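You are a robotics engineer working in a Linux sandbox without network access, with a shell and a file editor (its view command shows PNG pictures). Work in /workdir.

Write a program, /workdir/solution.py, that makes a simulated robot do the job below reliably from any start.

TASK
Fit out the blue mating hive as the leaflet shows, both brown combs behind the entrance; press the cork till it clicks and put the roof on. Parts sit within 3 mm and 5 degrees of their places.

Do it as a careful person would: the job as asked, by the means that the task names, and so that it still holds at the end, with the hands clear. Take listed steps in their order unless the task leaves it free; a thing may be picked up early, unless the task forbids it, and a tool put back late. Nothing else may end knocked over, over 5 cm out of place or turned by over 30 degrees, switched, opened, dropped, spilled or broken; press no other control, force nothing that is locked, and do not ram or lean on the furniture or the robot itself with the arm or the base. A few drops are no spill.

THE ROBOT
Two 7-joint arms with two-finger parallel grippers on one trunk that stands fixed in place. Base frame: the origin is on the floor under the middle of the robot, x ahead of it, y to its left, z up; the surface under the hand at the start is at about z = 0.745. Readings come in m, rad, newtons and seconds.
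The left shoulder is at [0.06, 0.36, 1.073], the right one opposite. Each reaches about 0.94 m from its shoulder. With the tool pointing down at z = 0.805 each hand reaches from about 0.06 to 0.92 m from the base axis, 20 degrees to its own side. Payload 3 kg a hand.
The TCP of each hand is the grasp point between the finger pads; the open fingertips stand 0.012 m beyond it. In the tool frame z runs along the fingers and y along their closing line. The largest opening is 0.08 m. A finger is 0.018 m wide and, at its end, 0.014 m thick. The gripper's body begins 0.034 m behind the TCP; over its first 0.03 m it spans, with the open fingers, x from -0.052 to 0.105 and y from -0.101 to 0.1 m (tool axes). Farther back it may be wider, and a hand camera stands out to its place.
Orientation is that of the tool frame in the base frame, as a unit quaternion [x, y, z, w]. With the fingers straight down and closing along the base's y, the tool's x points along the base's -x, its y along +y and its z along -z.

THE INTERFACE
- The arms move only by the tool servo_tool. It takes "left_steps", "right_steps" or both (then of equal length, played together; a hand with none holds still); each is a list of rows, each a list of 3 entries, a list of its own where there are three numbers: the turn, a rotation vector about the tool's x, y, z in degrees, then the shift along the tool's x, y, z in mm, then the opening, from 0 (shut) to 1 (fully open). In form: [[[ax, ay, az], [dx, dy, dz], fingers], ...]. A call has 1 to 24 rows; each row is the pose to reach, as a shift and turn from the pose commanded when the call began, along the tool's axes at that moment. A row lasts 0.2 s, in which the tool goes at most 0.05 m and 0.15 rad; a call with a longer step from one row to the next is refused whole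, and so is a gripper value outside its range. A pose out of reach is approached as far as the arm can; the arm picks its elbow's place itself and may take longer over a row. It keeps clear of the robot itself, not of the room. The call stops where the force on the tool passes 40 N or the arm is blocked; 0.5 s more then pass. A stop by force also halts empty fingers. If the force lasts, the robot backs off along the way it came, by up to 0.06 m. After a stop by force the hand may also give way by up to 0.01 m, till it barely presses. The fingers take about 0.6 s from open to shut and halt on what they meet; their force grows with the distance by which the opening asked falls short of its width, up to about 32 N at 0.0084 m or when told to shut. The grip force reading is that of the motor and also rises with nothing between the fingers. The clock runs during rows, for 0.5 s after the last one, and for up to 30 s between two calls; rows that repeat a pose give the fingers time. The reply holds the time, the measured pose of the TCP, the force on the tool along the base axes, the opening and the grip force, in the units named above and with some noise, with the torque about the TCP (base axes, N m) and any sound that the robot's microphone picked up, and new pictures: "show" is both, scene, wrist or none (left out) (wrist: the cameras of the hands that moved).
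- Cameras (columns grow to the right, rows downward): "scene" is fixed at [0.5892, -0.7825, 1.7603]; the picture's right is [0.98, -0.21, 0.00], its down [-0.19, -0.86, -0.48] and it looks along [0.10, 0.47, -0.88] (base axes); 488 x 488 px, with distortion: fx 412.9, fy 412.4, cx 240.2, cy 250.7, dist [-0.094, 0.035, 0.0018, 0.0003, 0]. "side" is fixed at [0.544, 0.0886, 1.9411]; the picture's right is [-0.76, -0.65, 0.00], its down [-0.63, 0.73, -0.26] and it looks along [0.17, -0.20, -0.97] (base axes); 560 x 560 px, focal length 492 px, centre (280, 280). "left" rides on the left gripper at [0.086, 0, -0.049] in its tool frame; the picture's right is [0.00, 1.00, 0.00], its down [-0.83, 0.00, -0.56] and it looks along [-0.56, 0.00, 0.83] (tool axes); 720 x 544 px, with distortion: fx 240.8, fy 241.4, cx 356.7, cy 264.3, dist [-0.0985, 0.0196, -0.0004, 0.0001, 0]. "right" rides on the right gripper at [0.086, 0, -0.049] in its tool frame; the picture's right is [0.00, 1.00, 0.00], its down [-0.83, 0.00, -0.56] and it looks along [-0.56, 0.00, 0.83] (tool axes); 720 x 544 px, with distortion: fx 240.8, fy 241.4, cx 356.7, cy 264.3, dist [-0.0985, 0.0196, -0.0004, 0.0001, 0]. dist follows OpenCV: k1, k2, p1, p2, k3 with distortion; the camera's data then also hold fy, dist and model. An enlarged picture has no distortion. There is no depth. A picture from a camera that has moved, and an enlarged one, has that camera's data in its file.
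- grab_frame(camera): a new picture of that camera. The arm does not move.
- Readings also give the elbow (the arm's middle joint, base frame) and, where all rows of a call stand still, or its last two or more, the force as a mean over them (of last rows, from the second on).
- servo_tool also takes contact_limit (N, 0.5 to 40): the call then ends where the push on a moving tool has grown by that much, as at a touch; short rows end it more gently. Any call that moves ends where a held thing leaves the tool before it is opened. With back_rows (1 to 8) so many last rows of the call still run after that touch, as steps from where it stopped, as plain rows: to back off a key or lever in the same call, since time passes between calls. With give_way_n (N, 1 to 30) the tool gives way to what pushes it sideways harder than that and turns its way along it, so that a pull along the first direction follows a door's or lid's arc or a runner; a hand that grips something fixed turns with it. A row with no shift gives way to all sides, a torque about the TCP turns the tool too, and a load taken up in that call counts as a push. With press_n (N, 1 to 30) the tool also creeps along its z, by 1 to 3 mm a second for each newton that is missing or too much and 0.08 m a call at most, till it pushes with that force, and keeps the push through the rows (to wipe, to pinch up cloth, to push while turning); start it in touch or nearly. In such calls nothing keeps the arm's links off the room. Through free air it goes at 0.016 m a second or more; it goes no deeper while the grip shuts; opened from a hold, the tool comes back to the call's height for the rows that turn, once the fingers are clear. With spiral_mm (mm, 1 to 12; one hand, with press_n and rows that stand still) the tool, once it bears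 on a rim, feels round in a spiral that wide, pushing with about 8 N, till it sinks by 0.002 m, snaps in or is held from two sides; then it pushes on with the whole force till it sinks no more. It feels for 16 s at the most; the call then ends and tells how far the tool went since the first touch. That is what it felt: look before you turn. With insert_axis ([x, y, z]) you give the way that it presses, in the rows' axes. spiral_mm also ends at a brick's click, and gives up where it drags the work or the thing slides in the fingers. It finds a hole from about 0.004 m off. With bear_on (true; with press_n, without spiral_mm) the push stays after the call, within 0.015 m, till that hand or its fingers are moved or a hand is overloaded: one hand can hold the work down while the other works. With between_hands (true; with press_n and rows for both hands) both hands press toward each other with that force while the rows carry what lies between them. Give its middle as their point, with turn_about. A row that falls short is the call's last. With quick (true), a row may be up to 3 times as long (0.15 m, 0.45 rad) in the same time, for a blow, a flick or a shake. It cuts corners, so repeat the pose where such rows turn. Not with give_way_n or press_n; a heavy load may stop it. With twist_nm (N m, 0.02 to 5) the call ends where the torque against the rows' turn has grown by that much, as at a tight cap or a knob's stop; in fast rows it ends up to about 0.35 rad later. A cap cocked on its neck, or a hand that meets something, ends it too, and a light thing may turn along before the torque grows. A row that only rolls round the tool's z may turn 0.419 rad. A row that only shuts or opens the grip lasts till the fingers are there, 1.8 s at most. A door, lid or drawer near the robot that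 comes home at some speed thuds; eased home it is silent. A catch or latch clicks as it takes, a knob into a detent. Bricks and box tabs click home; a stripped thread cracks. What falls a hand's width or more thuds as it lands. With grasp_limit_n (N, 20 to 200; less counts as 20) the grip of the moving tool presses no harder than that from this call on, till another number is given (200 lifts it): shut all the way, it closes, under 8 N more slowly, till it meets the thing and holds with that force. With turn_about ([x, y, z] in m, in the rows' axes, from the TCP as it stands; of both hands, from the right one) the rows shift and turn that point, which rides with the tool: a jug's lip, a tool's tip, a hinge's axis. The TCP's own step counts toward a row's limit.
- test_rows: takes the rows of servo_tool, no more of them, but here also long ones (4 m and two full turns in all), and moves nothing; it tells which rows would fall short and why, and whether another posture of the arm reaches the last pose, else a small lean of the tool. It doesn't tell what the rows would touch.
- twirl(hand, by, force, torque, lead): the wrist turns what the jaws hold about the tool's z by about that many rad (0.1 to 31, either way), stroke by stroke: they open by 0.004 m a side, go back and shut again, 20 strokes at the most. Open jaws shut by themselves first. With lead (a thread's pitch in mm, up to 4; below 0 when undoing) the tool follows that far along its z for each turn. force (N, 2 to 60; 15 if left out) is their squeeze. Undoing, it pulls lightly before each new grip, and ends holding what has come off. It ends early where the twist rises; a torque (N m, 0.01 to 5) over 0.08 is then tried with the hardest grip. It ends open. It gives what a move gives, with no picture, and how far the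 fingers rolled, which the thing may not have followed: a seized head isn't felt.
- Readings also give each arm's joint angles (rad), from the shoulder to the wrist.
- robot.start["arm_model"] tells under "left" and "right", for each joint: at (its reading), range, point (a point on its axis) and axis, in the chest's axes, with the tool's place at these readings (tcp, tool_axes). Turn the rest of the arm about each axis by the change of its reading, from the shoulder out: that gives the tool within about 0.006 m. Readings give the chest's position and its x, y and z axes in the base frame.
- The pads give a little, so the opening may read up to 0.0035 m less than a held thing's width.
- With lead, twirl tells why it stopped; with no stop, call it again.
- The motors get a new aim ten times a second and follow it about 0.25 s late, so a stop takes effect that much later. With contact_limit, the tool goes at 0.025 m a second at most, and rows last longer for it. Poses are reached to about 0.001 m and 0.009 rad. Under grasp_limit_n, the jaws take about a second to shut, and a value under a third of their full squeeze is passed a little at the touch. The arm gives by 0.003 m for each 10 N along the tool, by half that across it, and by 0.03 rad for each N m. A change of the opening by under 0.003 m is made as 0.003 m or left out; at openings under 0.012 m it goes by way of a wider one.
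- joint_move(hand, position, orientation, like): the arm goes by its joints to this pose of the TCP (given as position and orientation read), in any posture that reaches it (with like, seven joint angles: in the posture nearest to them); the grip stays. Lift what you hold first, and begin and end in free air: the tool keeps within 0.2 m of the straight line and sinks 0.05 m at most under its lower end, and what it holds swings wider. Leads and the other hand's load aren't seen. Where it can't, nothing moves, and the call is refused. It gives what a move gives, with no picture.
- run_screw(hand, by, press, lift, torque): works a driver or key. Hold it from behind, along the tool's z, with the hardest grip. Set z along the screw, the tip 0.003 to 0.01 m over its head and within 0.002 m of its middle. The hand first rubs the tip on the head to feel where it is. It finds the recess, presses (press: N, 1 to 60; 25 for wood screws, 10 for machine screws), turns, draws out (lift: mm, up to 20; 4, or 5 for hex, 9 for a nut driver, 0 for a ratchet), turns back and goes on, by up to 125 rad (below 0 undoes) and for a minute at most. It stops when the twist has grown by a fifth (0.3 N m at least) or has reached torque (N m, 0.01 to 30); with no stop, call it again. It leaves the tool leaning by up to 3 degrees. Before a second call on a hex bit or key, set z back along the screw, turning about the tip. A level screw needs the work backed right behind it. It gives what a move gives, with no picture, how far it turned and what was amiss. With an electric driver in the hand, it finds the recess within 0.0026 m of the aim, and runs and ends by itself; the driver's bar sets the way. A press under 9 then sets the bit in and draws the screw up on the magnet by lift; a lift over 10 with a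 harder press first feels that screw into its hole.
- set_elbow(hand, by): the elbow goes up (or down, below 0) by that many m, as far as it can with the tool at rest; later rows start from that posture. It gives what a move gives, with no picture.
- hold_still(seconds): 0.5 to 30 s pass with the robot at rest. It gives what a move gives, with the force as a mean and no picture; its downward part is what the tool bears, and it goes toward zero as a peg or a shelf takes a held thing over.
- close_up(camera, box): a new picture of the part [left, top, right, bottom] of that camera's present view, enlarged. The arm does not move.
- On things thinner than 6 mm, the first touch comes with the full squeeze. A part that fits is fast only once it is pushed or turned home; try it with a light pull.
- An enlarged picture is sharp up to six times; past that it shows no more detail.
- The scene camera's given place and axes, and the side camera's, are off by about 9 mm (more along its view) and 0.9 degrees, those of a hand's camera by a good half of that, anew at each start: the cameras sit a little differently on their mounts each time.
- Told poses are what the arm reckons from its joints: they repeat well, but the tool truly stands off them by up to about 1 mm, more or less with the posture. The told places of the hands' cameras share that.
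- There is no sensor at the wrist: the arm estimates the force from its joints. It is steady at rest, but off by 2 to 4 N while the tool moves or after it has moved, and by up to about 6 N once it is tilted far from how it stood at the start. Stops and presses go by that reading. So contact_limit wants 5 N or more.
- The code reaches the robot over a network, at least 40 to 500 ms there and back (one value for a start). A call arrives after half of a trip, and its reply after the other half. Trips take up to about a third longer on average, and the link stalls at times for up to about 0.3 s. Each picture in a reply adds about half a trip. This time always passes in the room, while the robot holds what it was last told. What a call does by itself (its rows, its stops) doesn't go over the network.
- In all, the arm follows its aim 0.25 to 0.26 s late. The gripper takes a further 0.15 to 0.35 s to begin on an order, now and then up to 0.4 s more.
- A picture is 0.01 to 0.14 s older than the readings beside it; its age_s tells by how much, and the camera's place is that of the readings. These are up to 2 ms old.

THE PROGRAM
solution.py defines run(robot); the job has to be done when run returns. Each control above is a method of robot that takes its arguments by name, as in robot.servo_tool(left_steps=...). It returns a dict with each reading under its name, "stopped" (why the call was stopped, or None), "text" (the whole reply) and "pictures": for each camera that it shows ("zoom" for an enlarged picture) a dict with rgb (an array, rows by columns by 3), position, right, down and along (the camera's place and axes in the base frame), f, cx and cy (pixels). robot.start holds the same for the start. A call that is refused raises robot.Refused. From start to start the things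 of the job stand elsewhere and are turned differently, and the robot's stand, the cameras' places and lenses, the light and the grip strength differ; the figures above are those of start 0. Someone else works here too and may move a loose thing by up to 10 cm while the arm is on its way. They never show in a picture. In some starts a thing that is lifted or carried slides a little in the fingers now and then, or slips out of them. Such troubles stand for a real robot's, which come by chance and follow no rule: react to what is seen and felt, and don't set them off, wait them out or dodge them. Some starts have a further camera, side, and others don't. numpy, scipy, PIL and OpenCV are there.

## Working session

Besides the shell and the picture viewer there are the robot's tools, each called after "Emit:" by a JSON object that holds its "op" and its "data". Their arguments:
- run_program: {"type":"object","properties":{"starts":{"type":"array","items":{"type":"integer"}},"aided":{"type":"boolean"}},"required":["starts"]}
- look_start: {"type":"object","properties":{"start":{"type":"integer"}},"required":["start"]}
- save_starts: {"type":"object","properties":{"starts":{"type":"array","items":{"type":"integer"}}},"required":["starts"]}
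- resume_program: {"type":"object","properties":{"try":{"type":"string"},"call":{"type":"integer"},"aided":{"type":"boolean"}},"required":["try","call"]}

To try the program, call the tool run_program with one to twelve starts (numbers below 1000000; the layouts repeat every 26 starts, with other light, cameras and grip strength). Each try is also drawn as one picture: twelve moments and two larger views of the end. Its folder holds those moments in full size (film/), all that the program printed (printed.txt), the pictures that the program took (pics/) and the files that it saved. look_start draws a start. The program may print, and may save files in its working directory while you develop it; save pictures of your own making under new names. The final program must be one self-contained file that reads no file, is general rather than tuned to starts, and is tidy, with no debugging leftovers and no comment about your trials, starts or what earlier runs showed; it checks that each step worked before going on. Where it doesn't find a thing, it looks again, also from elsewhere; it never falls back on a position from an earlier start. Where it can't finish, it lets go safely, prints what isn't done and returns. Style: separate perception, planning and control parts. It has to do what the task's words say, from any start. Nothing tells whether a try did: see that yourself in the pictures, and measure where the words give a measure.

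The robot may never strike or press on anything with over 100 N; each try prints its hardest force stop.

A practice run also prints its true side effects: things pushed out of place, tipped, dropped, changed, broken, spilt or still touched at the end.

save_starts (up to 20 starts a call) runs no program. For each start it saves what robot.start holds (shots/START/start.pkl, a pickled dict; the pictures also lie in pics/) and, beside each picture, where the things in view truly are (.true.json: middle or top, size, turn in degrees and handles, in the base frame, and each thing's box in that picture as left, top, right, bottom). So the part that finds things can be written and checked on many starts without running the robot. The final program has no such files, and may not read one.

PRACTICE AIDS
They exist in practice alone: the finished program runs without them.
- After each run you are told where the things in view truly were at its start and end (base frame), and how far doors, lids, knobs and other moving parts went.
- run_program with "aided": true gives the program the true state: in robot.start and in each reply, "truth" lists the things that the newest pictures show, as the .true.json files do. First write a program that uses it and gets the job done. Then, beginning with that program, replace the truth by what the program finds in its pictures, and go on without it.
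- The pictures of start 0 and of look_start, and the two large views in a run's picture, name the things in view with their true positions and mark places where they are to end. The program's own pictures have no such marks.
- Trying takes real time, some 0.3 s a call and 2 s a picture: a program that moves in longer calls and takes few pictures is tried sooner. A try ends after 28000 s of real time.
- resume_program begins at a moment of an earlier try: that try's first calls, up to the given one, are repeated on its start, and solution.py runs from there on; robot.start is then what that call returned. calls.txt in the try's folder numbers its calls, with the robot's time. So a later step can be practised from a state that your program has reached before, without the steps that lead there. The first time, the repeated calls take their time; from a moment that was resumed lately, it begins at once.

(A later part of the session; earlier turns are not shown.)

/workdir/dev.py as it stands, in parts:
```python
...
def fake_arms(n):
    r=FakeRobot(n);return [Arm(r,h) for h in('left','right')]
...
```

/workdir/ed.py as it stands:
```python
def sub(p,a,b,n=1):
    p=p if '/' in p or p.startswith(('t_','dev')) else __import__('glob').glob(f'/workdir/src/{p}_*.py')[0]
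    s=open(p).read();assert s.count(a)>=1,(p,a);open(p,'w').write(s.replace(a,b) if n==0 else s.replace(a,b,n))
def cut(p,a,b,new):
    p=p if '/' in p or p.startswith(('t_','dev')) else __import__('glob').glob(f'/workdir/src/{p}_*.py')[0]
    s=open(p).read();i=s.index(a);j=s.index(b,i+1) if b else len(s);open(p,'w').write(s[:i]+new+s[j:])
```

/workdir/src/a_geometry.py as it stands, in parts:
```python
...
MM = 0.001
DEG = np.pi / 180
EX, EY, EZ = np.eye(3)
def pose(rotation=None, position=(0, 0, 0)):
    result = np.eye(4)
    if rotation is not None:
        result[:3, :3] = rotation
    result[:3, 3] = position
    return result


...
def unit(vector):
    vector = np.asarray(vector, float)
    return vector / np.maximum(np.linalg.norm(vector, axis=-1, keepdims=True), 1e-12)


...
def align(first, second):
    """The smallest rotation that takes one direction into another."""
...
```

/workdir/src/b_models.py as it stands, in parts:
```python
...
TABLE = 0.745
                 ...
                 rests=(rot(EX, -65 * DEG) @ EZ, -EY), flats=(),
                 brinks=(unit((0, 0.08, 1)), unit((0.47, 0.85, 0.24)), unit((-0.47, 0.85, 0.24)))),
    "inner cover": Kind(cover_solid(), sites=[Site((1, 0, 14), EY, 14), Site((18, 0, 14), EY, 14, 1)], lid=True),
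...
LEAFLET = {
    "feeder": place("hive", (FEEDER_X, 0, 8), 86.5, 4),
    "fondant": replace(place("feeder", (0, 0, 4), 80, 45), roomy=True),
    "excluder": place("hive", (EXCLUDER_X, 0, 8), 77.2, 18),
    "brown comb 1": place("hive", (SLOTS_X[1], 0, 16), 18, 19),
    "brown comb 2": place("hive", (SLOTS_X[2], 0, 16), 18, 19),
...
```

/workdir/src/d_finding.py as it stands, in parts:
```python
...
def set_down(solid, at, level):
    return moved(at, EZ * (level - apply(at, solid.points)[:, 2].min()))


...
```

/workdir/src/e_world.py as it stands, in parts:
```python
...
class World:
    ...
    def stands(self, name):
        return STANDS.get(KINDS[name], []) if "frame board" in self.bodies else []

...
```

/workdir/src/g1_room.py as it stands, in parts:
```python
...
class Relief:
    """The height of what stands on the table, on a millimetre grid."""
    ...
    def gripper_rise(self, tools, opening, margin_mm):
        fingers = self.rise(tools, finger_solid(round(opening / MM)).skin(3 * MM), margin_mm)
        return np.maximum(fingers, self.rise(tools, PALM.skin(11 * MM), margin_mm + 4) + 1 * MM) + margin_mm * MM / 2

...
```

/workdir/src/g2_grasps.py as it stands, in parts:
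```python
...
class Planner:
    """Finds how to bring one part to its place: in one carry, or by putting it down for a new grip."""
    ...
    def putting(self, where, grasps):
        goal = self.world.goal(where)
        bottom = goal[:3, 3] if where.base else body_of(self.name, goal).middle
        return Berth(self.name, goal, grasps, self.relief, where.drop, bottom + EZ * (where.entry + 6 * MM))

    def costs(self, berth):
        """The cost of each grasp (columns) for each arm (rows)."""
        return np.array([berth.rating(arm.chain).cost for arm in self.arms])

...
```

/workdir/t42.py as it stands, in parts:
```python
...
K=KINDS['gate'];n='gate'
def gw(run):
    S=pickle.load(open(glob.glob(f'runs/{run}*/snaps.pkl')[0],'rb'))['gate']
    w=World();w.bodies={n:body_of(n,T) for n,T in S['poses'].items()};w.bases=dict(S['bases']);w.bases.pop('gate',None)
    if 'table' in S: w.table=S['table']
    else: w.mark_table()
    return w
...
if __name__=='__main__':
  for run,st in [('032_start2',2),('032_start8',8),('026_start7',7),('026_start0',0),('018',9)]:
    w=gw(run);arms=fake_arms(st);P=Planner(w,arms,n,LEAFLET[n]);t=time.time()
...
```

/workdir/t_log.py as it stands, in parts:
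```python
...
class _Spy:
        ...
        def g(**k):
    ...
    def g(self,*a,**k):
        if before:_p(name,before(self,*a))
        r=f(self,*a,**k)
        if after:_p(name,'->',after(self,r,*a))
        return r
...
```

```bash
cd /workdir && export OMP_NUM_THREADS=1 OPENBLAS_NUM_THREADS=1 && cat > t43.py <<'E'
from t42 import *
for run,st in [('032_start2',2),('032_start8',8)]:
    w=gw(run);arms=fake_arms(st);P=Planner(w,arms,n,LEAFLET[n])
    ang=lambda g:int(round(np.arctan2(g.hold[1,2],-g.hold[2,2])/DEG))
    def summ(c):
        return {a.side:sorted({(ang(g),int(np.sign(g.hold[0,1])),int(round((g.hold[:3,3]/MM-(0,-12.5,45))@g.hold[:3,2]))) for g,x in zip(P.grasps,cc) if np.isfinite(x) and round(g.width/MM)==16 and 30<ang(g)<55}) for a,cc in zip(arms,c)}
    print(run)
    print(' take back',summ(np.min([tk for wh,tk in P.takings if not wh.base and wh.seat[2,:3]@-EY>.99],axis=0)))
    print(' put brink',summ(np.min([P.costs(P.putting(wh,P.grasps)) for wh,tk in P.takings if not wh.base and wh.seat[2,2]>.99],axis=0)))
    for s in w.stands(n): print(' put stand',summ(P.costs(P.putting(s,P.grasps))))
    print(' end',summ(P.endings))
    T=set_down(K.solid,pose(align((0,.08,1),EZ),(.7,0,0)),TABLE);R=Relief([])
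    print([(ang(g),int(np.sign(g.hold[0,1])),round(float(R.gripper_rise((T@g.hold)[None],g.opening,1)[0])/MM,1)) for g in P.grasps if round(g.width/MM)==16 and 30<ang(g)<55])
E
python3 t43.py
```

```text
032_start2
 take back {'left': [(37, -1, -8), (37, -1, -5), (45, -1, -8), (45, -1, -5), (52, -1, -8), (52, -1, -5), (52, 1, -8), (52, 1, -5)], 'right': [(52, 1, -8), (52, 1, -5)]}
 put brink {'left': [(37, -1, -8), (37, -1, -5), (37, 1, -8), (37, 1, -5), (45, -1, -8), (45, -1, -5), (45, 1, -8), (45, 1, -5)], 'right': [(37, -1, -8), (37, -1, -5), (37, 1, -8), (37, 1, -5), (45, -1, -8), (45, -1, -5), (45, 1, -8), (45, 1, -5)]}
 put stand {'left': [], 'right': []}
 put stand {'left': [], 'right': [(37, 1, -8), (37, 1, -5)]}
 end {'left': [], 'right': [(37, -1, -8), (37, -1, -5), (45, -1, -8), (45, -1, -5), (52, -1, -8), (52, -1, -5)]}
[(37, 1, -36.3), (37, 1, -34.1), (37, -1, -11.3), (37, -1, -9.0), (45, 1, -35.8), (45, 1, -33.8), (45, -1, 4.5), (45, -1, 6.4), (52, 1, -27.4), (52, 1, -25.8), (52, -1, 19.4), (52, -1, 21.1)]
032_start8
 take back {'left': [], 'right': [(52, 1, -8), (52, 1, -5)]}
 put brink {'left': [], 'right': [(37, -1, -8), (37, -1, -5), (37, 1, -8), (37, 1, -5), (45, -1, -8), (45, -1, -5), (45, 1, -8), (45, 1, -5)]}
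 put stand {'left': [], 'right': [(37, -1, -8), (37, -1, -5), (37, 1, -8), (37, 1, -5)]}
 put stand {'left': [], 'right': [(37, 1, -8), (37, 1, -5)]}
 end {'left': [], 'right': []}
[(37, 1, -36.3), (37, 1, -34.1), (37, -1, -11.3), (37, -1, -9.0), (45, 1, -35.8), (45, 1, -33.8), (45, -1, 4.5), (45, -1, 6.4), (52, 1, -27.4), (52, 1, -25.8), (52, -1, 19.4), (52, -1, 21.1)]
```

```bash
cd /workdir && export OMP_NUM_THREADS=1 OPENBLAS_NUM_THREADS=1 && python3 - <<'E'
from ed import *
sub('b','unit((0, 0.08, 1))','unit((0, 0.03, 1))')
E
(timeout 570 python3 t29.py '(3,7,13,39,4,10)' > /tmp/a.txt 2>&1 &  timeout 570 python3 t29.py '(15,19,23,25,28,29)' > /tmp/b.txt 2>&1; wait); cat /tmp/a.txt /tmp/b.txt
```

```text
3 0 (-0.82, 0.57, 0) [ 625. -440.  770.] -100 DRAW c=0.3 w=53 lean 6>34 [ 660. -240.] up [-0.32  0.89  0.31]->[0.   0.91 0.41]
    r c=23 w=40 lean 9>10 None [ 675. -510.] up [0.   0.91 0.42]->[0.   0.91 0.41]
    r c=15 w=40 lean 36>30 frame board
    r c=6 w=16 lean 0>0 hive
    47s
7 7 (0.82, 0.57, 0) [ 609. -481.  758.] 90 r c=28 w=52 lean 25>14 None [780. -29.] up [0.47 0.85 0.24]->[0.   0.91 0.41]
    r c=13 w=40 lean 36>30 frame board
    r c=4 w=16 lean 8>7 hive
    26s
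13 0 (0.82, 0.57, 0) [ 653. -413.  770.] 100 r c=36 w=52 lean 10>21 None [ 659. -240.] up [0.47 0.85 0.24]->[0.   0.91 0.41]
    r c=24 w=40 lean 6>5 None [ 675. -510.] up [0.   0.91 0.42]->[0.   0.91 0.41]
    r c=15 w=40 lean 36>30 frame board
    r c=6 w=16 lean 0>0 hive
    27s
39 9 (-0.82, 0.57, 0) [ 566. -356.  758.] 123 r c=32 w=52 lean 25>14 None [ 660. -494.] up [-0.47  0.85  0.24]->[0.   0.91 0.41]
    r c=19 w=40 lean 9>10 None [ 660. -495.] up [0.   0.91 0.42]->[0.   0.91 0.41]
    r c=9 w=40 lean 36>30 frame board
    r c=1 w=16 lean 23>22 hive
    25s
4 9 (0, -1, 0) [ 656. -290.  756.] 2 r c=34 w=16 lean 8>8 None [ 660. -495.] up [ 0. -1.  0.]->[ 0. -1.  0.]
    r c=24 w=16 lean 38>54 None [688.  32.] up [0.   0.03 1.  ]->[0.   0.91 0.41]
    r c=12 w=40 lean 36>30 frame board
    r c=4 w=16 lean 7>7 hive
    24s
10 2 (0, -1, 0) [ 589. -390.  756.] 100 r c=34 w=16 lean 0>0 None [ 645. -585.] up [ 0. -1.  0.]->[ 0. -1.  0.]
    r c=26 w=16 lean 38>54 None [ 658. -598.] up [0.   0.03 1.  ]->[0.   0.91 0.41]
    DRAW c=0.2 w=42 lean 0>0 [ 645. -585.] up [0.   0.91 0.41]->[0.   0.91 0.41]
    r c=9 w=40 lean 36>30 frame board
    r c=1 w=16 lean 23>22 hive
    39s
15 2 (0, -1, 0) [ 596. -512.  768.] 18 DRAW c=0.0 w=16 lean 0>0 [ 645. -585.] up [ 0. -1.  0.]->[ 0. -1.  0.]
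    r c=6 w=16 lean 38>52 hive
    20s
19 9 (0, -1, 0) [ 556. -319.  756.] 24 r c=22 w=16 lean 45>47 None [ 673. -482.] up [0.   0.03 1.  ]->[0.   0.91 0.41]
    r c=10 w=40 lean 36>30 frame board
    r c=1 w=16 lean 23>22 hive
    16s
23 0 (0, -1, 0) [ 610. -421.  768.] 46 DRAW c=0.0 w=16 lean 6>6 [ 660. -240.] up [ 0. -1.  0.]->[ 0. -1.  0.]
    r c=28 w=16 lean 45>47 None [ 688. -497.] up [0.   0.03 1.  ]->[0.   0.91 0.41]
    r c=16 w=40 lean 36>30 frame board
    r c=6 w=16 lean 0>0 hive
    36s
25 2 (0, -1, 0) [ 660. -445.  768.] 37 STUCK
    34s
28 0 (0, -1, 0) [ 556. -351.  756.] 19 r c=28 w=16 lean 45>47 None [ 688. -497.] up [0.   0.03 1.  ]->[0.   0.91 0.41]
    r c=16 w=40 lean 36>30 frame board
    r c=6 w=16 lean 0>0 hive
    18s
29 9 (0, -1, 0) [ 564. -409.  756.] -15 r c=37 w=16 lean 23>23 None [ 660. -495.] up [ 0. -1.  0.]->[ 0. -1.  0.]
    r c=24 w=16 lean 38>54 None [688.  32.] up [0.   0.03 1.  ]->[0.   0.91 0.41]
    r c=12 w=40 lean 36>30 frame board
    r c=4 w=16 lean 7>7 hive
    24s
```

```bash
cd /workdir && cat build.py mk.py && cat t_log.py && cat br.sh pr.sh && ls runs | tail -8 && awk 'length>120{print FILENAME": "FNR": "length}' src/*.py
```

```text
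"""python3 build.py [tail.py ...]: joins src/*.py (and development tails) into solution.py"""
import glob,sys
parts=[open(f).read().strip('\n') for f in sorted(glob.glob('/workdir/src/*.py'))+sys.argv[1:]]
text='\n\n\n'.join(parts)+'\n';compile(text,'solution.py','exec')
open('/workdir/solution.py','w').write(text);print(text.count('\n'),'lines')
"""python3 mk.py STEP ...: builds solution.py with logs, doing only these steps (all if none)"""
import sys,os
only=sys.argv[1:]
open('t_only.py','w').write(f'''
_only={only!r}
_step0=Job.step
Job.step=lambda self,name:_step0(self,name) if not _only or any(o in name for o in _only) else True
''')
os.system('python3 build.py t_all.py t_log.py t_only.py')
# ---- development tail: logs fits and saves overlays
import pickle,time,os,traceback
from PIL import Image
np.set_printoptions(suppress=True,linewidth=170,precision=2)
_J=[];_T0=time.time();_N=[0];_LOG=[];_JOB=[None];_TRUTH={}
_NAMES={'hive':'mating hive body','frame board':'frame board','roof board':'hive roof board','feeder':'hive feeder','fondant':'bee fondant','excluder':'queen excluder','gate':'entrance gate','inner cover':'inner cover','cell holder':'queen cell holder','cork':'feed hole cork','roof':'hive roof','brown':'brown comb frame','yellow':'yellow foundation frame'}
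def _p(*a): print(f'[{_N[0]} {time.time()-_T0:.0f}s]',*a,flush=True)
def _d(a,b,frame=None):
    R=np.eye(3) if frame is None else frame[:3,:3]
    return f'{((a[:3,3]-b[:3,3])@R*1000).round(1)} {(rotvec(a[:3,:3]@b[:3,:3].T)@R/DEG).round(1)}'
def _tr(name,T):
    r=_TRUTH.get(_NAMES[name if name in _NAMES else name.split()[0]])
    if not r: return ''
    m=apply(T,KINDS[name].solid.centre);t=min(r,key=lambda t:norm(m-t['centre']))
    return f" true{((m-t['centre'])*1000).round(1)} tilt {tilt_of(T)/DEG:.0f}/{t['tilt']}"
def _draw(tag,views,bodies,others):
    for k,view in enumerate(views):
        im=view.rgb.copy();n=0
        for b in bodies:
            s=outline(b,view,[o for o in list(bodies)+list(others) if o is not b and o.name!=b.name],700)
            if not len(s.local): continue
            px=view.project(apply(b.pose,s.local));off,w=find_edges(view,px,s,3);n+=len(px)
            for p,o,ww in zip(px,off,w):
                cv2.circle(im,tuple(int(round(a*16)) for a in (p-0.5)),14,(0,255,0) if abs(o)<1.5 and ww>0.3 else (255,0,255),-1,cv2.LINE_AA,4)
        if n or len(views)<3: Image.fromarray(im).save(f'o{view.number:03d}_{tag.replace(" ","")}.jpg',quality=85)
class _Spy:
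    def __init__(s,r): s._r=r;s.start=r.start;s.Refused=r.Refused
    def __getattr__(s,n):
        f=getattr(s._r,n)
        def g(**k):
            r=f(**k);_N[0]+=1
            if 'left_position' in r:_J.append((_N[0],n,r['time_s'],[(r[s+'_position'],r[s+'_orientation'],r[s+'_joint angles'],r[s+'_elbow'],r[s+'_width']) for s in('left','right')]))
            if r.get('truth'):
                tr=r['truth'];names={t['name'] for t in tr}
                for nm in names:_TRUTH[nm]=[t for t in tr if t['name']==nm]
            extra=[l for l in r['text'].split('\n') if 'joints allow' not in l and not l.startswith(('time_s','left_','right_','chest','Picture','picture','truth'))and l.strip()]
            if n=='servo_tool' and (r['stopped'] or extra):
                side='left' if 'left_steps' in k else 'right'
                _p('   reply',r['stopped'],' | '.join(extra)[:260],'F',np.array(r[side+'_ft_force']),'z %.1f'%(r[side+'_position'][2]*1000))
            return r
        return g
_look=Arm.look
def _look2(self,*a,**k):
    v=_look(self,*a,**k);v.number=_N[0];w=_JOB[0].world
    _LOG.append(dict(n=_N[0],side=self.side,rgb=cv2.imencode('.png',v.rgb)[1],position=v.told[:3,3],right=v.told[:3,0],down=v.told[:3,1],along=v.told[:3,2],f=v.focal,cx=v.centre[0],cy=v.centre[1],width=self.width,mount=self.mount.error.copy(),other=[(a.tool,a.width,a.held and (a.held.name,a.held.pose)) for a in _JOB[0].mover.arms if a is not self][0],held=self.held and (self.held.name,self.held.pose),world={n:b.pose for n,b in w.bodies.items()},bases=dict(w.bases),truth=dict(_TRUTH)))
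    return v
Arm.look=_look2
_fit=fit;_LAST=[None]
def fit(e,*a,**k):
    _fit(e,*a,**k)
    if _LAST[0] is None:_LAST[0]=e[0]
_follow=follow
def follow(world,name,views):
    old=world[name].pose;_LAST[0]=None;r=_follow(world,name,views);e=_LAST[0]
    _p('follow',name,r,f'{e.support:.2f}/{e.expected_worth:.0f}',_d(e.body.pose,old,old),_tr(name,e.body.pose))
    if len(views)<4:_draw('f'+name,views,[e.body],world.without(name))
    return r
_locate=locate
def locate(world,name,views,*a):
    r=_locate(world,name,views,*a)
    _p('locate',name,f'{r:.2f}',world.bases.get(name,''),(world[name].middle*1000).round() if r else '',f'yaw {yaw_of(world[name].pose)/DEG:.0f}' if r else '',_tr(name,world[name].pose) if r else '')
    if r and views[0].number>25:_draw('l'+name,views,[world[name]],world.without(name))
    return r
_fit_load=fit_load
def fit_load(load,tool,views,others):
    e=_fit_load(load,tool,views,others);_p('load',load.name,f'{e.support:.2f}/{e.expected_worth:.0f}',_d(e.body.pose,load.pose,tool),_tr(load.name,e.body.pose))
    _draw('h'+load.name,views,[e.body],others);return e
_pin=pin
def pin(view,body,others):
    _LAST[0]=None;r=_pin(view,body,others);_p('pin',f'{_LAST[0].support:.2f}',(view.mount.error[:3]/MM).round(1),(view.mount.error[3:]/DEG).round(2));return r
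_share=colour_share
def colour_share(body,views,others,*a):
    r=_share(body,views,others,*a)
    if a:_p('share',body.name,f'{r:.2f}')
    return r
_fit_seated=fit_seated
def fit_seated(world,name,where,views):
    e=_fit_seated(world,name,where,views)
    if e:
        g=min(twins_of(name,world.goal(where)),key=lambda t:angle_between(t,e.body.pose));w,a=offset_of(name,e.body.pose,g)
        _p('SEAT',name,f'{e.support:.2f}/{e.expected_worth:.0f} off {w/MM:.1f}mm {a/DEG:.1f}deg',_d(e.body.pose,g,g),_tr(name,e.body.pose));_draw('s'+name,views,[e.body],world.without(name))
    return e
def _wrap(cls,name,before=None,after=None):
    f=getattr(cls,name)
    def g(self,*a,**k):
        if before:_p(name,before(self,*a))
        r=f(self,*a,**k)
        if after:_p(name,'->',after(self,r,*a))
        return r
    setattr(cls,name,g)
def _leg(l):
    if l is None: return 'NONE'
    t=l.start@l.grasp.hold;e=_JOB[0].world.goal(l.where)@l.grasp.hold
    return f'{l.arm.side[0]} c={l.cost:.1f} w={l.grasp.width/MM:.0f} tcp={(l.grasp.hold[:3,3]/MM).round().astype(int).tolist()} lean={lean_of(t)/DEG:.0f} hd={heading_of(t)/DEG:.0f} to {l.where.base} lean={lean_of(e)/DEG:.0f} hd={heading_of(e)/DEG:.0f}'
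_wrap(Planner,'from_table',after=lambda s,r,*a:_leg(r));_wrap(Planner,'from_hand',after=lambda s,r,*a:_leg(r))
_wrap(Scout,'calibrate',after=lambda s,r,arm,*a:f'{arm.side} {r} {(arm.mount.error[:3]*1000).round(1)} {(arm.mount.error[3:]/DEG).round(2)}'+_tr('hive',s.world['hive'].pose))
_wrap(Hands,'grip',after=lambda s,r,arm,*a:f'width {arm.width/MM:.1f} F {arm.force}')
_wrap(Hands,'insert',after=lambda s,r,arm,where,side:f'{r} above seat {_d(arm.load.pose,s.world.goal(where),s.world.goal(where))} F {arm.force}')
_wrap(Arm,'unwind',before=lambda a,t:f'{a.side} {a.joints}',after=lambda a,r,t:f'{a.joints}')
_wrap(Hands,'slide',before=lambda s,n,l:_leg(l)+f' {l.where.seat[:2,3]} {yaw_of(l.where.seat)/DEG:.0f}')
_wrap(Hands,'stroke',before=lambda s,a,t,n,w,f:f'{n} {w/MM} lean {lean_of(t)/DEG:.0f}');_wrap(Hands,'drag',before=lambda s,n:n);_wrap(Hands,'put_aside',before=lambda s,a:a.held.name)
_wrap(Hands,'press',after=lambda s,r,*a:[a.clicked for a in s.mover.arms]);_wrap(Hands,'draw_out',before=lambda s,n,l:f'c={l.cost:.1f} w={l.grasp.width/MM:.0f} lean={lean_of(l.start@l.grasp.hold)/DEG:.0f} hd={heading_of(l.start@l.grasp.hold)/DEG:.0f}')
_wrap(Hands,'shove',before=lambda s,n,v:f'{v.arm.side[0]} c={v.cost:.1f} o={v.opening} at {(v.tool[:3,3]*1000).round()} lean {lean_of(v.tool)/DEG:.0f} hd {heading_of(v.tool)/DEG:.0f} way {(v.way*1000).round()}')
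_SNAPS={}
def _snap(job,name):
    w=job.world
    if name not in _SNAPS:
        st={k:v for k,v in job.mover.arms[0].robot.start.items() if k in('arm_model','chest axes','chest position')}
        st['pictures']={a.side:{k:(v.shape if k=='rgb' else v) for k,v in a.lens.items()} for a in job.mover.arms}
        _SNAPS[name]=dict(n=_N[0],start=st,poses={n:b.pose for n,b in w.bodies.items()},bases=dict(w.bases),unsure=set(w.unsure),table=w.table,done=list(job.done),
          arms=[dict(error=a.mount.error.copy(),aim=a.aim,opening=a.opening,reply={k:v for k,v in a.reply.items() if k.startswith(a.side)}) for a in job.mover.arms])
        pickle.dump(_SNAPS,open('snaps.pkl','wb'))
    return '=========== '+name+' '+' '.join(str(a.joints[:3].round(1)) for a in job.mover.arms)
_wrap(Job,"step",before=_snap)
_init=Job.__init__
def _init2(self,robot):_init(self,robot);_JOB[0]=self
Job.__init__=_init2
_run=run
def run(robot):
    try:_run(_Spy(robot))
    except Exception: print(traceback.format_exc())
    finally:
        print(' '*3000); pickle.dump(_LOG,open('log.pkl','wb'));pickle.dump(_J,open('joints.pkl','wb'));_p('end')
#!/bin/bash
# br.sh RUN: only the telling lines
./pr.sh $1 1 2000 ${2:-170} | grep -vE '\] (pin|share) |follow .* True|calibrate -> .* True|\] grip ->|^ *$|\] load .* 0\.[4-9]|^\[2[0-9] .*locate .* 0\.[5-9]|insert -> True|SEAT .* off [01]\.|step ====' 
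#!/bin/bash
# pr.sh RUN [from] [count]
sed -E "s/stopped in row ([0-9]+) \((left|right) hand\): the force on the tool changed by as much as was asked; the commanded pose now lies on the row.s line, as far along as the tool got/touch@\1/g" runs/$1*/printed.txt | tail -n +${2:-1} | head -${3:-400} | cut -c1-${4:-190}
034_start30
034_start31
034_start32
034_start33
034_start34
034_start36
034_start37
034_start38
src/g3_pushes.py: 11: 121
src/g4_tight.py: 210: 125
src/k_job.py: 42: 123
```

```bash
cd /workdir && cat src/i_mover.py src/h_arm.py
```

```text
# ======================================================================================
# Control, part 2: moving about, and taking the pictures that perception needs
# ======================================================================================

SURVEY_SPOTS = {"left": ((0.85, 0.28), (0.74, 0.05)), "right": ((0.74, -0.15), (0.85, -0.4), (0.74, -0.6))}
SURVEY_ORDER = ("hive", "frame board", "feeder", "fondant", "gate", "cell holder", "cork", "excluder",
                "yellow frame 1", "yellow frame 2", "yellow frame 3", "brown comb 1", "brown comb 2",
                "roof", "inner cover", "roof board")


class Mover:
    """Takes one arm at a time over the table; the other one waits at its side."""

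    def __init__(self, robot, world):
        self.world = world
        self.arms = [Arm(robot, side) for side in ("left", "right")]

    def other(self, arm):
        return self.arms[arm is self.arms[0]]

    def over(self, arm, tool):
        return at_least(tool, safe_level(arm, [tool], self.world.ceiling))

    def rise(self, arm):
        goal = self.over(arm, arm.aim)
        if distance(arm.aim, goal) > 1 * MM:
            arm.move(line(arm.aim, goal))

    def fly(self, arm, goal):
        way = arm.chain.sweep(arm.aim, goal)
        level = safe_level(arm, [way(share) for share in np.linspace(0, 1, 9)], self.world.ceiling)
        stops = [arm.aim, at_least(arm.aim, level), at_least(goal, level), goal]
        stretches = [(start, end) for start, end in zip(stops, stops[1:]) if not np.allclose(start, end, atol=1e-4)]
        arm.move([row for stretch in stretches for row in eased(arm.chain.sweep(*stretch))])

    def park(self, arm):
        if arm.contorted:
            swing = 2 * arm.held.solid.radius if arm.held else 0
            arm.play(line(arm.aim, at_least(arm.aim, self.world.ceiling + max(swing + 0.06, 0.18))))
            arm.unwind(at_least(parking_pose(arm), arm.aim[2, 3]))
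        if distance(arm.aim, parking_pose(arm)) > 10 * MM:
            self.fly(arm, parking_pose(arm))

    def travel(self, arm, goal):
        """To this pose, or to above it where it lies among the things."""
        for _ in range(2):
            if in_the_way(self.other(arm), arm.aim, goal):
                self.park(self.other(arm))
            if arm.contorted:
                self.park(arm)
            self.fly(arm, self.over(arm, goal))
            if arm.held or not arm.contorted:
                break

    def lower(self, arm, goal):
        """Across to above this pose, then down to it."""
        self.grope(arm, [at_least(goal, arm.aim[2, 3]), goal], 5 * MM)

    def grope(self, arm, stops, stride):
        """Through these poses by feel."""
        if arm.feel([row for start, end in zip([arm.aim, *stops], stops) for row in creep(start, end, stride)]):
            raise Setback(f"the {arm.side} hand touched something on its way down")

    def nearest(self, point):
        """The arm to look at a point with."""
        return min(self.arms, key=lambda arm: (arm.blind, arm.chain.span(point)))


class Scout:
    """Looks for things with the hand cameras."""

    def __init__(self, mover):
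        self.mover, self.world = mover, mover.world

    def snap(self, arm, target, heading, height, points=None, margin=12 * MM, relief=None):
        """A list with one view of the target, or with none if the arm can't get one."""
        tool = viewpoint(arm, target, heading, height, self.world.ceiling, relief)
        if tool is None:
            return []
        self.mover.travel(arm, tool)
        return [arm.look(points, margin)]

    def overview(self, heading=0.0):
        """Views of the whole table."""
        return [view for arm in self.mover.arms for spot in SURVEY_SPOTS[arm.side]
                for view in self.snap(self.mover.other(arm) if arm.blind else arm, np.r_[spot, TABLE], heading, 0.36)]

    def circle(self, arm, body, turns, height, margin=12 * MM):
        """Views of a thing from several sides."""
        top = np.r_[body.middle[:2], body.corners[:, 2].max()]
        relief = Relief(self.world.without(body.name, *self.world.riders(body.name)))
        return [view for turn in turns for view in self.snap(
            arm, top, arm.chain.bearing(top) + turn * DEG, height, body.corners, margin, relief)]

    def calibrate(self, arm, far_views):
        """Learn how the camera sits on the hand, from the hive seen from three sides; tells whether it worked."""
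        views = self.circle(arm, self.world["hive"], (-65, 0, 65), 0.18)
        hive = fit_mount(arm.mount, self.world["hive"], views, [view for view in far_views if view.mount is arm.mount])
        if hive:
            self.world.put("hive", hive.pose)
        return hive is not None

    def survey(self):
        """Find the hive, set up both cameras on it, and note where everything else is."""
        waiting, views = self.mover.arms[::-1], []
        for heading in (0, 0, 70 * DEG, -70 * DEG):
            views = self.overview(heading)
            hive = recognise("hive", views, ())
            if hive and hive.support > FAIR_SUPPORT / 2:
                self.world.put("hive", hive.body.pose)
                waiting = list(itertools.dropwhile(lambda arm: self.calibrate(arm, views), waiting))
                if not waiting and distance(hive.body.pose, self.world["hive"].pose) < 25 * MM:
                    break
        if waiting:
            raise Setback("the hive was not found")
        for name in SURVEY_ORDER[1:]:
            locate(self.world, name, views)
        self.world.mark_table()

    def inspect(self, name):
        """A close look from several sides at a thing that is roughly known; tells whether it is there."""
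        body = self.world[name]
        arm, views = self.mover.nearest(body.middle), []
        for turns, margin in (((-45, 45), 40 * MM), ((-135, 135), 40 * MM), ((-100, 0, 100), 110 * MM)):
            views += self.circle(arm, self.world[name], turns, 0.11 + body.solid.radius * 0.6, margin)
            support = locate(self.world, name, views)
            if support > 0.45 and (len(views) > 2 or tilt_of(self.world[name].pose) < 15 * DEG):
                break
        return support > 0

    def find(self, name):
        """Look for a thing where it was last, then all over the table from one side after another."""
        found = name in self.world.bodies and self.inspect(name)
        for heading in (0, 70 * DEG, -70 * DEG):
            if not found:
                views = self.overview(heading)
                for other in SURVEY_ORDER:
                    if other != name and other in self.world.bodies and other not in self.world.bases:
                        follow(self.world, other, views)
                found = locate(self.world, name, views, 0.6) and self.inspect(name)
        if not found:
            raise Setback(f"the {name} was not found")
        self.world.unsure.discard(name)

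    def confirm(self, name, views):
        if not follow_base(self.world, name, views):
            self.lose(self.world.root(name))

    def lose(self, *names):
        self.world.unsure.update(names)
        raise Setback(f"the {names[0]} is not where it was")

    def measure(self, arm, name):
        """Make a thing's pose exact, as this arm reckons it."""
        self.confirm(name, self.circle(arm, self.world[name], (-35, 35), 0.17))

    def sight(self, arm, name):
        """Check from where the arm stands that a thing hasn't moved."""
        if not follow(self.world, name, [arm.look(self.world[name].corners, 30 * MM)]):
            self.lose(name, self.world.root(name))

    def check_seat(self, arm, name, where):
        """Look at a part that was let go at a place, in doubt also from two sides, and note whether it sits there."""
        world, body = self.world, self.world[name]
        views = [arm.look(body.corners, 30 * MM)]
        world.unsure.discard(name)
        if not sits(world, name, where, views, 0.5):
            views += self.circle(arm, body, (-45, 45), 0.1 + 0.4 * body.solid.radius, 30 * MM)
            if not sits(world, name, where, views, FAIR_SUPPORT):
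                world.unsure.add(name)

    def side_view(self, arm, root):
        """A list with a view, by the idle arm, of the part in this arm's hand and the thing below it; or with none."""
        other, load = self.mover.other(arm), arm.load
        if not watches(other.aim, load.middle):
            tool = watching_pose(other, load.middle, arm.tool[:3, 1], self.world.ceiling)
            if tool is None:
                return []
            self.mover.fly(other, tool)
        view = other.look(np.vstack([load.corners, self.world[root].corners]), 5 * MM)
        view.robot_parts += arm.parts
        if pin(view, self.world[root], self.world.without()):
            return [view]
        return self.lose(root) if arm.blind else []

    def take_aim(self, arm, where):
        """Measure where the base stands and how the part, now above its seat, sits in the fingers."""
        world, load = self.world, arm.load
        views = [arm.look(np.vstack([load.corners, load.at(world.goal(where)).corners]), 20 * MM)]
        if where.base:
            if not arm.blind:
                self.confirm(where.base, views)
            views += self.side_view(arm, world.root(where.base))
        found = fit_load(arm.load, arm.tool, views, world.without())
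        if found.expected_worth > LEAST_WORTH and found.support < 0.7 * FAIR_SUPPORT:
            raise Setback(f"the {load.name} does not show in the fingers as it was taken")
        arm.held = load.at(inverse(arm.tool) @ found.body.pose)
# ======================================================================================
# Control, part 1: one arm with its gripper and camera
# ======================================================================================

WIDEST = 80 * MM
MOST_ROWS = 24
PLAIN_POSTURE = [0, 0.6, 0, 1.7, 0, 1.1, 0]
CAMERA_ON_TOOL = pose(np.array([[0, 1, 0], [-0.8275, 0, -0.5614], [-0.5614, 0, 0.8275]]).T, (0.08635, 0, -0.0484))


class Setback(Exception):
    """A step went wrong in a way that another try may mend."""


class Arm:
    def __init__(self, robot, side):
        self.robot, self.side = robot, side
        self.chain = Chain(robot.start, side)
        self.lens = robot.start["pictures"][side]
        self.mount = Mount((4 * MM, 4 * MM, 8 * MM), 0.6 * DEG)
        self.clicked = False    # since this was last cleared
        self.wound_up = False
        self.read(robot.start)
        self.aim, self.opening = self.tool, WIDEST
        self.held = None        # a Body in the tool's frame
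        self.grasp = None

    def read(self, reply):
        turn = Rotation.from_quat(reply[self.side + "_orientation"]).as_matrix()
        self.tool = pose(turn, reply[self.side + "_position"])
        self.width = reply[self.side + "_width"]
        self.force = np.array(reply[self.side + "_ft_force"])
        self.joints = np.array(reply[self.side + "_joint angles"])
        self.clicked |= "snap" in reply["text"] or "click" in reply["text"]
        self.reply = reply

    @property
    def load(self):
        return self.held.at(self.tool @ self.held.pose) if self.held else None

    @property
    def blind(self):
        return self.held is not None and KINDS[self.held.name].lid

    @property
    def parts(self):
        return [Body("gripper", gripper_solid(self.width), self.tool), *filter(None, [self.load])]

    @property
    def holding(self):
        """Whether the jaws stand as far apart as the thing between them is wide."""
        return self.held is not None and abs(self.width - self.grasp.width) < min(
            self.grasp.slack, 0.75 * self.grasp.width)

    def play(self, poses, **options):
        """Lead the tool through these poses; tells whether it was stopped on the way."""
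        for first in range(0, len(poses), MOST_ROWS):
            part, back = poses[first:first + MOST_ROWS], inverse(self.aim)
            rows = [[(rotvec(back @ step) / DEG).tolist(), ((back @ step)[:3, 3] / MM).tolist(),
                     float(self.opening / WIDEST)] for step in part]
            try:
                self.read(self.robot.servo_tool(**{self.side + "_steps": rows}, **options))
            except self.robot.Refused as refusal:
                raise Setback(f"the {self.side} arm refused a move: {refusal}") from refusal
            short = distance(self.tool, part[-1]) > 8 * MM or angle_between(self.tool, part[-1]) > 4 * DEG
            if self.reply["stopped"] or short:
                self.wound_up |= "at its end" in self.reply["text"]
                self.chain.girth += 20 * MM * ("forearm on something" in self.reply["text"])
                self.aim = self.tool
                return True
            self.aim = part[-1]
        return False

    def move(self, poses):
        """A move through free air."""
        if self.play(poses):
            raise Setback(f"the {self.side} arm did not get there: {self.reply['stopped'] or 'out of reach'}")

    def feel(self, poses, limit=8):
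        """A slow move that ends at a touch; tells whether there was one."""
        return self.play(poses, contact_limit=limit)

    def bear_down(self, poses, force):
        """Lead the tool through these poses while it presses downward."""
        self.play(poses, press_n=force, insert_axis=(-EZ @ self.aim[:3, :3]).tolist())
        self.aim = self.tool

    def ease_off(self):
        """Come up from pressing, and take the pose that the tool then springs back to as its aim."""
        rows = creep(self.aim, moved(self.aim, EZ * 30 * MM), 6 * MM)
        self.play(rows + rows[-1:] * 3)
        self.aim = self.tool

    def set_fingers(self, opening, **options):
        self.opening = float(np.clip(opening, 0, WIDEST))
        self.play([self.aim], **options)

    @property
    def contorted(self):
        """Whether the arm has run against a joint's end, or has its shoulder or forearm turned so that it may."""
        return self.wound_up or (abs(self.joints[0]) > 1.7 and self.joints[1] < 0) or abs(self.joints[4]) > 2.2

    def unwind(self, tool):
        """Go by the joints to the plainest posture that has the tool at this pose."""
        try:
            self.read(self.robot.joint_move(hand=self.side, position=tool[:3, 3].tolist(), like=PLAIN_POSTURE,
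                                            orientation=Rotation.from_matrix(tool[:3, :3]).as_quat().tolist()))
        except self.robot.Refused:
            return
        self.aim, self.wound_up = self.tool if self.reply["stopped"] else tool, False

    def aim_for(self, tool):
        """The pose to ask for, near the present one, so that the tool comes to rest at this one."""
        return tool @ inverse(self.tool) @ self.aim

    def look(self, points=None, margin=12 * MM):
        """An enlarged picture around these points, or of all that lies above the fingers."""
        size = np.array(self.lens["rgb"].shape[1::-1])
        low, high = size * (0.16, 0), size * (0.84, 0.68)
        if points is not None:
            local = apply(inverse(self.tool @ CAMERA_ON_TOOL @ self.mount.correction), points)
            flat = capped(local[:, :2] / np.maximum(local[:, 2:], 0.01), 1.6)
            radius = (flat ** 2).sum(1, keepdims=True)
            bend = self.lens.get("dist", (0, 0))
            pixels = self.lens["f"] * flat * (1 + bend[0] * radius + bend[1] * radius ** 2)
            pixels += (self.lens["cx"], self.lens["cy"])
            rim = self.lens["f"] * margin / max(np.median(local[:, 2]), 0.05)
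            low, high = np.clip(pixels.min(0) - rim, 0, size), np.clip(pixels.max(0) + rim, 0, size)
        half = np.maximum((high - low) / 2, size / 12)
        middle = np.clip((low + high) / 2, half, size - half)
        corners = [int(value) for value in (*(middle - half), *(middle + half))]
        view = View(self.robot.close_up(camera=self.side, box=corners)["pictures"]["zoom"], self.mount)
        self.tool = view.told @ inverse(CAMERA_ON_TOOL)
        view.robot_parts = self.parts
        return view
```

```bash
cd /workdir && cat src/e_world.py
```

```text
# ======================================================================================
# Perception, part 3: keeping track of the things
# ======================================================================================

CLEAR_LEVEL = TABLE + 0.135     # nothing loose on the table comes near this height
FAIR_SUPPORT, GOOD_SUPPORT = 0.38, 0.62
LEAST_WORTH = 40                # with fewer pixels of edge in view, a thing counts as hidden


class World:
    """What is known to stand on the table."""

    def __init__(self):
        self.bodies = {}
        self.bases = {}         # for each part that sits in another: that one
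        self.unsure = set()     # things that may no longer be where they were seen
        self.table = None       # the sides of an area that is surely table top

    def __getitem__(self, name):
        return self.bodies[name]

    def riders(self, name):
        return [part for rider, base in self.bases.items() if base == name for part in (rider, *self.riders(rider))]

    def root(self, name):
        return self.root(self.bases[name]) if name in self.bases else name

    def without(self, *names):
        return [body for name, body in self.bodies.items() if name not in names]

    def put(self, name, at):
        """Note a thing's pose; what sits in it goes along."""
        if name in self.bodies:
            change = at @ inverse(self[name].pose)
            for rider in self.riders(name):
                self.bodies[rider] = body_of(rider, change @ self[rider].pose)
        self.bodies[name] = body_of(name, at)

    def copy(self):
        twin = World()
        twin.bodies, twin.bases, twin.table = dict(self.bodies), dict(self.bases), self.table
        return twin

    def mark_table(self):
        """Take the area between the large things, as they stand now, for table top."""
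        points = [body.corners if KINDS[name].on_table else body.middle
                  for name, body in self.bodies.items() if KINDS[name].on_table or KINDS[name].lid]
        self.table = ConvexHull(np.vstack(points)[:, :2]).equations

    def overhang(self, points):
        """How far each point lies outside the known table top."""
        return (points[..., :2] @ self.table[:, :2].T + self.table[:, 2]).max(-1)

    def table_spots(self):
        grid = np.array(list(itertools.product(*map(np.arange, *WORK_AREA, [15 * MM] * 2), [TABLE])))
        return grid[self.overhang(grid) < -10 * MM]

    def take(self, name):
        self.bases.pop(name, None)
        return self.bodies.pop(name)

    def goal(self, where):
        return self[where.base].pose @ where.seat if where.base else where.seat

    def stands(self, name):
        return STANDS.get(KINDS[name], []) if "frame board" in self.bodies else []

    def near_its_place(self, name):
        where = LEAFLET.get(name)
        if not where or not {name, where.base} <= self.bodies.keys():
            return False
        return norm((self[name].middle - self[name].at(self.goal(where)).middle)[:2]) < 30 * MM

    @property
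    def ceiling(self):
        """The height above which the way is free."""
        return max([CLEAR_LEVEL, *(body.corners[:, 2].max() + 15 * MM for body in self.bodies.values())])


def leeway_of(name):
    """How far a thing may stand off the pose noted for it, in a close look."""
    return doubt(4, 1, 0.3, 3) if KINDS[name].on_table else doubt(4, 2, 3, 4)


def locate(world, name, views, strictness=1.0):
    """Look for a thing in its place and its stands, then anywhere in the views; notes it and gives its support."""
    if world.near_its_place(name) and sits(world, name, LEAFLET[name], views, FAIR_SUPPORT):
        return GOOD_SUPPORT
    others, stands = world.without(name, *world.riders(name)), [world.goal(stand) for stand in world.stands(name)]
    best = best_fit(name, stands, views, others, doubt(3, 1.5, 3, 3))
    if not best or best.support < GOOD_SUPPORT:
        found = recognise(name, views, others, [world[name].pose] if name in world.bodies else [])
        if not best or best.support < FAIR_SUPPORT or (found and found.support > best.support + 0.1 and not alike(
                name, found.body.pose, best.body.pose, 10 * MM, 30 * DEG)):
            best = found
    if not best or best.support < strictness * KINDS[name].least_support:
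        return 0.0
    world.put(name, best.body.pose)
    world.bases.pop(name, None)
    if any(alike(name, best.body.pose, stand, 8 * MM) for stand in stands):
        world.bases[name] = "frame board"
    if name in LEAFLET and LEAFLET[name].base in world.bodies and is_down(world[name], world.goal(LEAFLET[name])):
        world.bases[name] = LEAFLET[name].base
    return best.support


def follow(world, name, views):
    """Whether a thing may still stand where it was noted; if it shows there, its pose is made more exact."""
    at = world[name].pose
    expected = upright(*at[:2, 3], TABLE, yaw_of(at)) if KINDS[name].on_table else at
    near = Estimate(body_of(name, expected), leeway_of(name))
    fit([near], views, world.without(name), (6, 4, 2, 1, 0.6, 0.5))
    if near.expected_worth < LEAST_WORTH:
        return True
    if near.support < GOOD_SUPPORT and world.root(name) in (name, "frame board"):
        far = recognise(name, views, world.without(name, *world.riders(name)))
        if far and far.support > max(near.support + 0.1, KINDS[name].least_support) and not alike(
                name, far.body.pose, near.body.pose, 8 * MM):
            world.put(name, far.body.pose)
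            return False
    if near.support >= FAIR_SUPPORT:
        world.put(name, near.body.pose)
    return near.support >= FAIR_SUPPORT


def fit_with_play(body, views, others):
    """The pose of a part that lies level in its seat, a millimetre or two off the given pose."""
    fits = [Estimate(body.at(body.pose @ shift(x * MM, y * MM)), doubt(1.5, 0.05, 0.05, 1.5))
            for x, y in ((0, 0), (2, 0), (-2, 0), (0, 2), (0, -2))]
    for estimate in fits:
        fit([estimate], views, others, (2, 1.5, 1, 0.6, 0.5))
    return max(fits, key=lambda estimate: estimate.found_worth)


def follow_base(world, name, views):
    """Like follow, for a thing that others go into and that may itself sit, with some play, in the hive."""
    root = world.root(name)
    if not follow(world, root, views):
        return False
    if name != root:
        estimate = fit_with_play(world[name], views, world.without(name))
        if estimate.support >= FAIR_SUPPORT:
            world.put(name, estimate.body.pose)
    return True


def support_in(view, body):
    estimate = Estimate(body, doubt(0.1, 0.1, 0.1, 0.1))
    fit([estimate], [view], (), (0.6,))
    return estimate.support


def agree(mount, sightings):
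    """Set a mount so that its views show one upright thing; each comes with the thing's pose in its camera's axes."""
    def misfit(values):
        mount.error, back = values[:6] * mount.doubt, inverse(upright(*values[6:8] * MM, TABLE, values[8] * DEG))
        offs = [back @ view.camera @ seen for view, seen in sightings]
        return np.concatenate([values[:6], *(np.r_[off[:3, 3] / MM, rotvec(off) / (0.3 * DEG)] for off in offs)])

    starts = [view.told @ seen for view, seen in sightings]
    best = min((least_squares(misfit, np.r_[np.zeros(6), at[:2, 3] / MM, yaw_of(at) / DEG], loss="cauchy", f_scale=3)
                for at in starts), key=lambda result: result.cost).x
    mount.error = best[:6] * mount.doubt
    return upright(*best[6:8] * MM, TABLE, best[8] * DEG)


def fit_mount(mount, hive, near_views, far_views):
    """Set a camera's mount from its views of the hive; gives the hive as they show it, or None if they don't."""
    mount.error, sightings = np.zeros(6), []
    for view in near_views:
        guesses = [hive.pose, *interleaved(edge_guesses(KINDS["hive"], [view], ()))]
        found = best_fit("hive", guesses, [view], (), doubt(20, 8, 1.5, 10))
        if found.support > FAIR_SUPPORT:
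            sightings.append((view, inverse(view.told) @ found.body.pose))
    if not sightings or len(near_views) < 2:
        return None
    estimate, results = Estimate(hive.at(agree(mount, sightings)), doubt(15, 0.05, 0.02, 5)), []
    for views in (near_views, near_views + far_views):
        for _ in range(2):
            fit([estimate], views, (), (5, 3, 2, 1.2, 0.7, 0.6), [mount], 300)
        results.append((min(support_in(view, estimate.body) for view in near_views), estimate.body.pose, mount.error))
    support, at, mount.error = results[int(results[1][0] > 0.9 * results[0][0])]
    if support < 0.5:
        mount.error = np.zeros(6)
        return None
    return hive.at(at)


def pin(view, body, others):
    """Move a view's camera a little, so that it agrees with a body's noted pose; tells whether it then does."""
    view.told, view.mount = view.camera, Mount([1.5 * MM] * 3, 0.25 * DEG)
    estimate = Estimate(body, doubt(0.02, 0.02, 0.01, 0.01))
    fit([estimate], [view], others, (5, 3, 2, 1, 0.7, 0.6), [view.mount])
    return estimate.support >= FAIR_SUPPORT


def fit_load(load, tool, views, others):
    """The pose of the part in the fingers, where it may have slid or swung about their closing line."""
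    leeway = np.array([2 * MM, 0.5 * MM, 2.5 * MM, 1 * DEG, 4 * DEG, 1 * DEG])
    in_hand, estimates = inverse(tool) @ load.pose, []
    for swing, slide in itertools.product((0, -8, 8, -18, 18, -30, 30), (0, 7)):
        guess = moved(tool @ pose(rot(EY, swing * DEG)) @ in_hand, -EZ * slide * MM)
        estimates.append(Estimate(load.at(guess), leeway, tool[:3, :3], inverse(in_hand)[:3, 3]))
        fit(estimates[-1:], views, others, (5, 3, 2, 1, 0.6, 0.4))
        if estimates[0].support > GOOD_SUPPORT:
            break
    best = max(estimates, key=lambda estimate: estimate.found_worth * estimate.support)
    return best if best.support > estimates[0].support + 0.1 else estimates[0]


def is_down(body, seat):
    """Whether a part has gone all the way down into a seat, whose walls then hold it in place."""
    level = abs((body.middle - body.at(seat).middle)[2]) < 2.2 * MM
    plumb = abs(body.pose[:3, 2] @ seat[:3, 2]) > np.cos(4 * DEG)
    return level and plumb and alike(body.name, body.pose, seat, 8 * MM, 9 * DEG)


def fit_pale_top(body, views, walls):
    """The pose of a pale part between darker walls, where its edges are soft, from the patch that its top makes."""
    solid = body.solid
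    spans = [np.arange(-half - 4 * MM, half + 4.3 * MM, 0.7 * MM) for half in solid.high[:2]]
    grid = np.array(list(itertools.product(*spans, [solid.high[2] - 1.5 * MM])))
    points, pale, seen = apply(body.pose, grid), np.zeros(len(grid)), np.zeros(len(grid))
    for view in views:
        pixels, ways = view.project(points), np.linalg.norm(points - view.camera[:3, 3], axis=1)
        shown = view.inside(pixels) & (view.hits(pixels, walls[0], walls[1:])[0] > ways + 1 * MM)
        if shown.any():
            rgb = view.sample(view.smooth, pixels[shown])
            white = max(np.percentile(rgb.min(1), 70), 0.45 * np.percentile(rgb.max(1), 70), 1)
            pale[shown] += ramp(rgb.min(1) / white, 0.15, 0.45)
            seen += shown

    def change(values):
        return upright(*values[:2] * MM, 0, values[2] * DEG)

    def patch(values):
        return seen * ramp(solid.gaps(apply(inverse(change(values)), grid), 1 * MM), 0.8 * MM, -0.6 * MM)
    best = least_squares(lambda values: np.r_[patch(values) - pale, 0.3 * values], np.zeros(3)).x
    common, either = np.minimum(patch(best), pale).sum(), np.maximum(patch(best), pale).sum() + 1
    return Estimate(body.at(body.pose @ change(best)), doubt(1, 0, 0, 1), expected_worth=either / 10,
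                    found_worth=either / 10 * (common / either) ** 5)


def fit_seated(world, name, where, views):
    """The pose of a part that was let go at a place: in its seat, unless it is plainly higher up or aslant."""
    seat, middle, others = world.goal(where), KINDS[name].solid.centre, world.without(name)
    seated = (fit_pale_top if where.roomy else fit_with_play)(body_of(name, seat), views, others)
    guesses = [moved(seat, EZ * height) for height in (0, 6 * MM, 13 * MM, where.entry)]
    guesses += [moved(seat, EZ * 6 * MM) @ pose(rot(axis, angle * DEG), middle) @ shift(*-middle)
                for axis in (EX, EY) for angle in (-14, 14)]
    caught = best_fit(name, guesses, views, others, doubt(4, 4, 6, 6))
    return caught if caught and caught.support > max(seated.support + 0.1, FAIR_SUPPORT) else seated


def sits(world, name, where, views, least_support):
    """Whether a part that was let go at a place has gone down into it; notes its pose if it shows there."""
    follow_base(world, where.base, views)
    estimate = fit_seated(world, name, where, views)
    if estimate.support <= least_support and colour_share(estimate.body, views, world.without(), 0.7) <= 0.5:
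        return False
    world.put(name, estimate.body.pose)
    world.bases.pop(name, None)
    if is_down(estimate.body, world.goal(where)):
        world.bases[name] = where.base
    return name in world.bases
```

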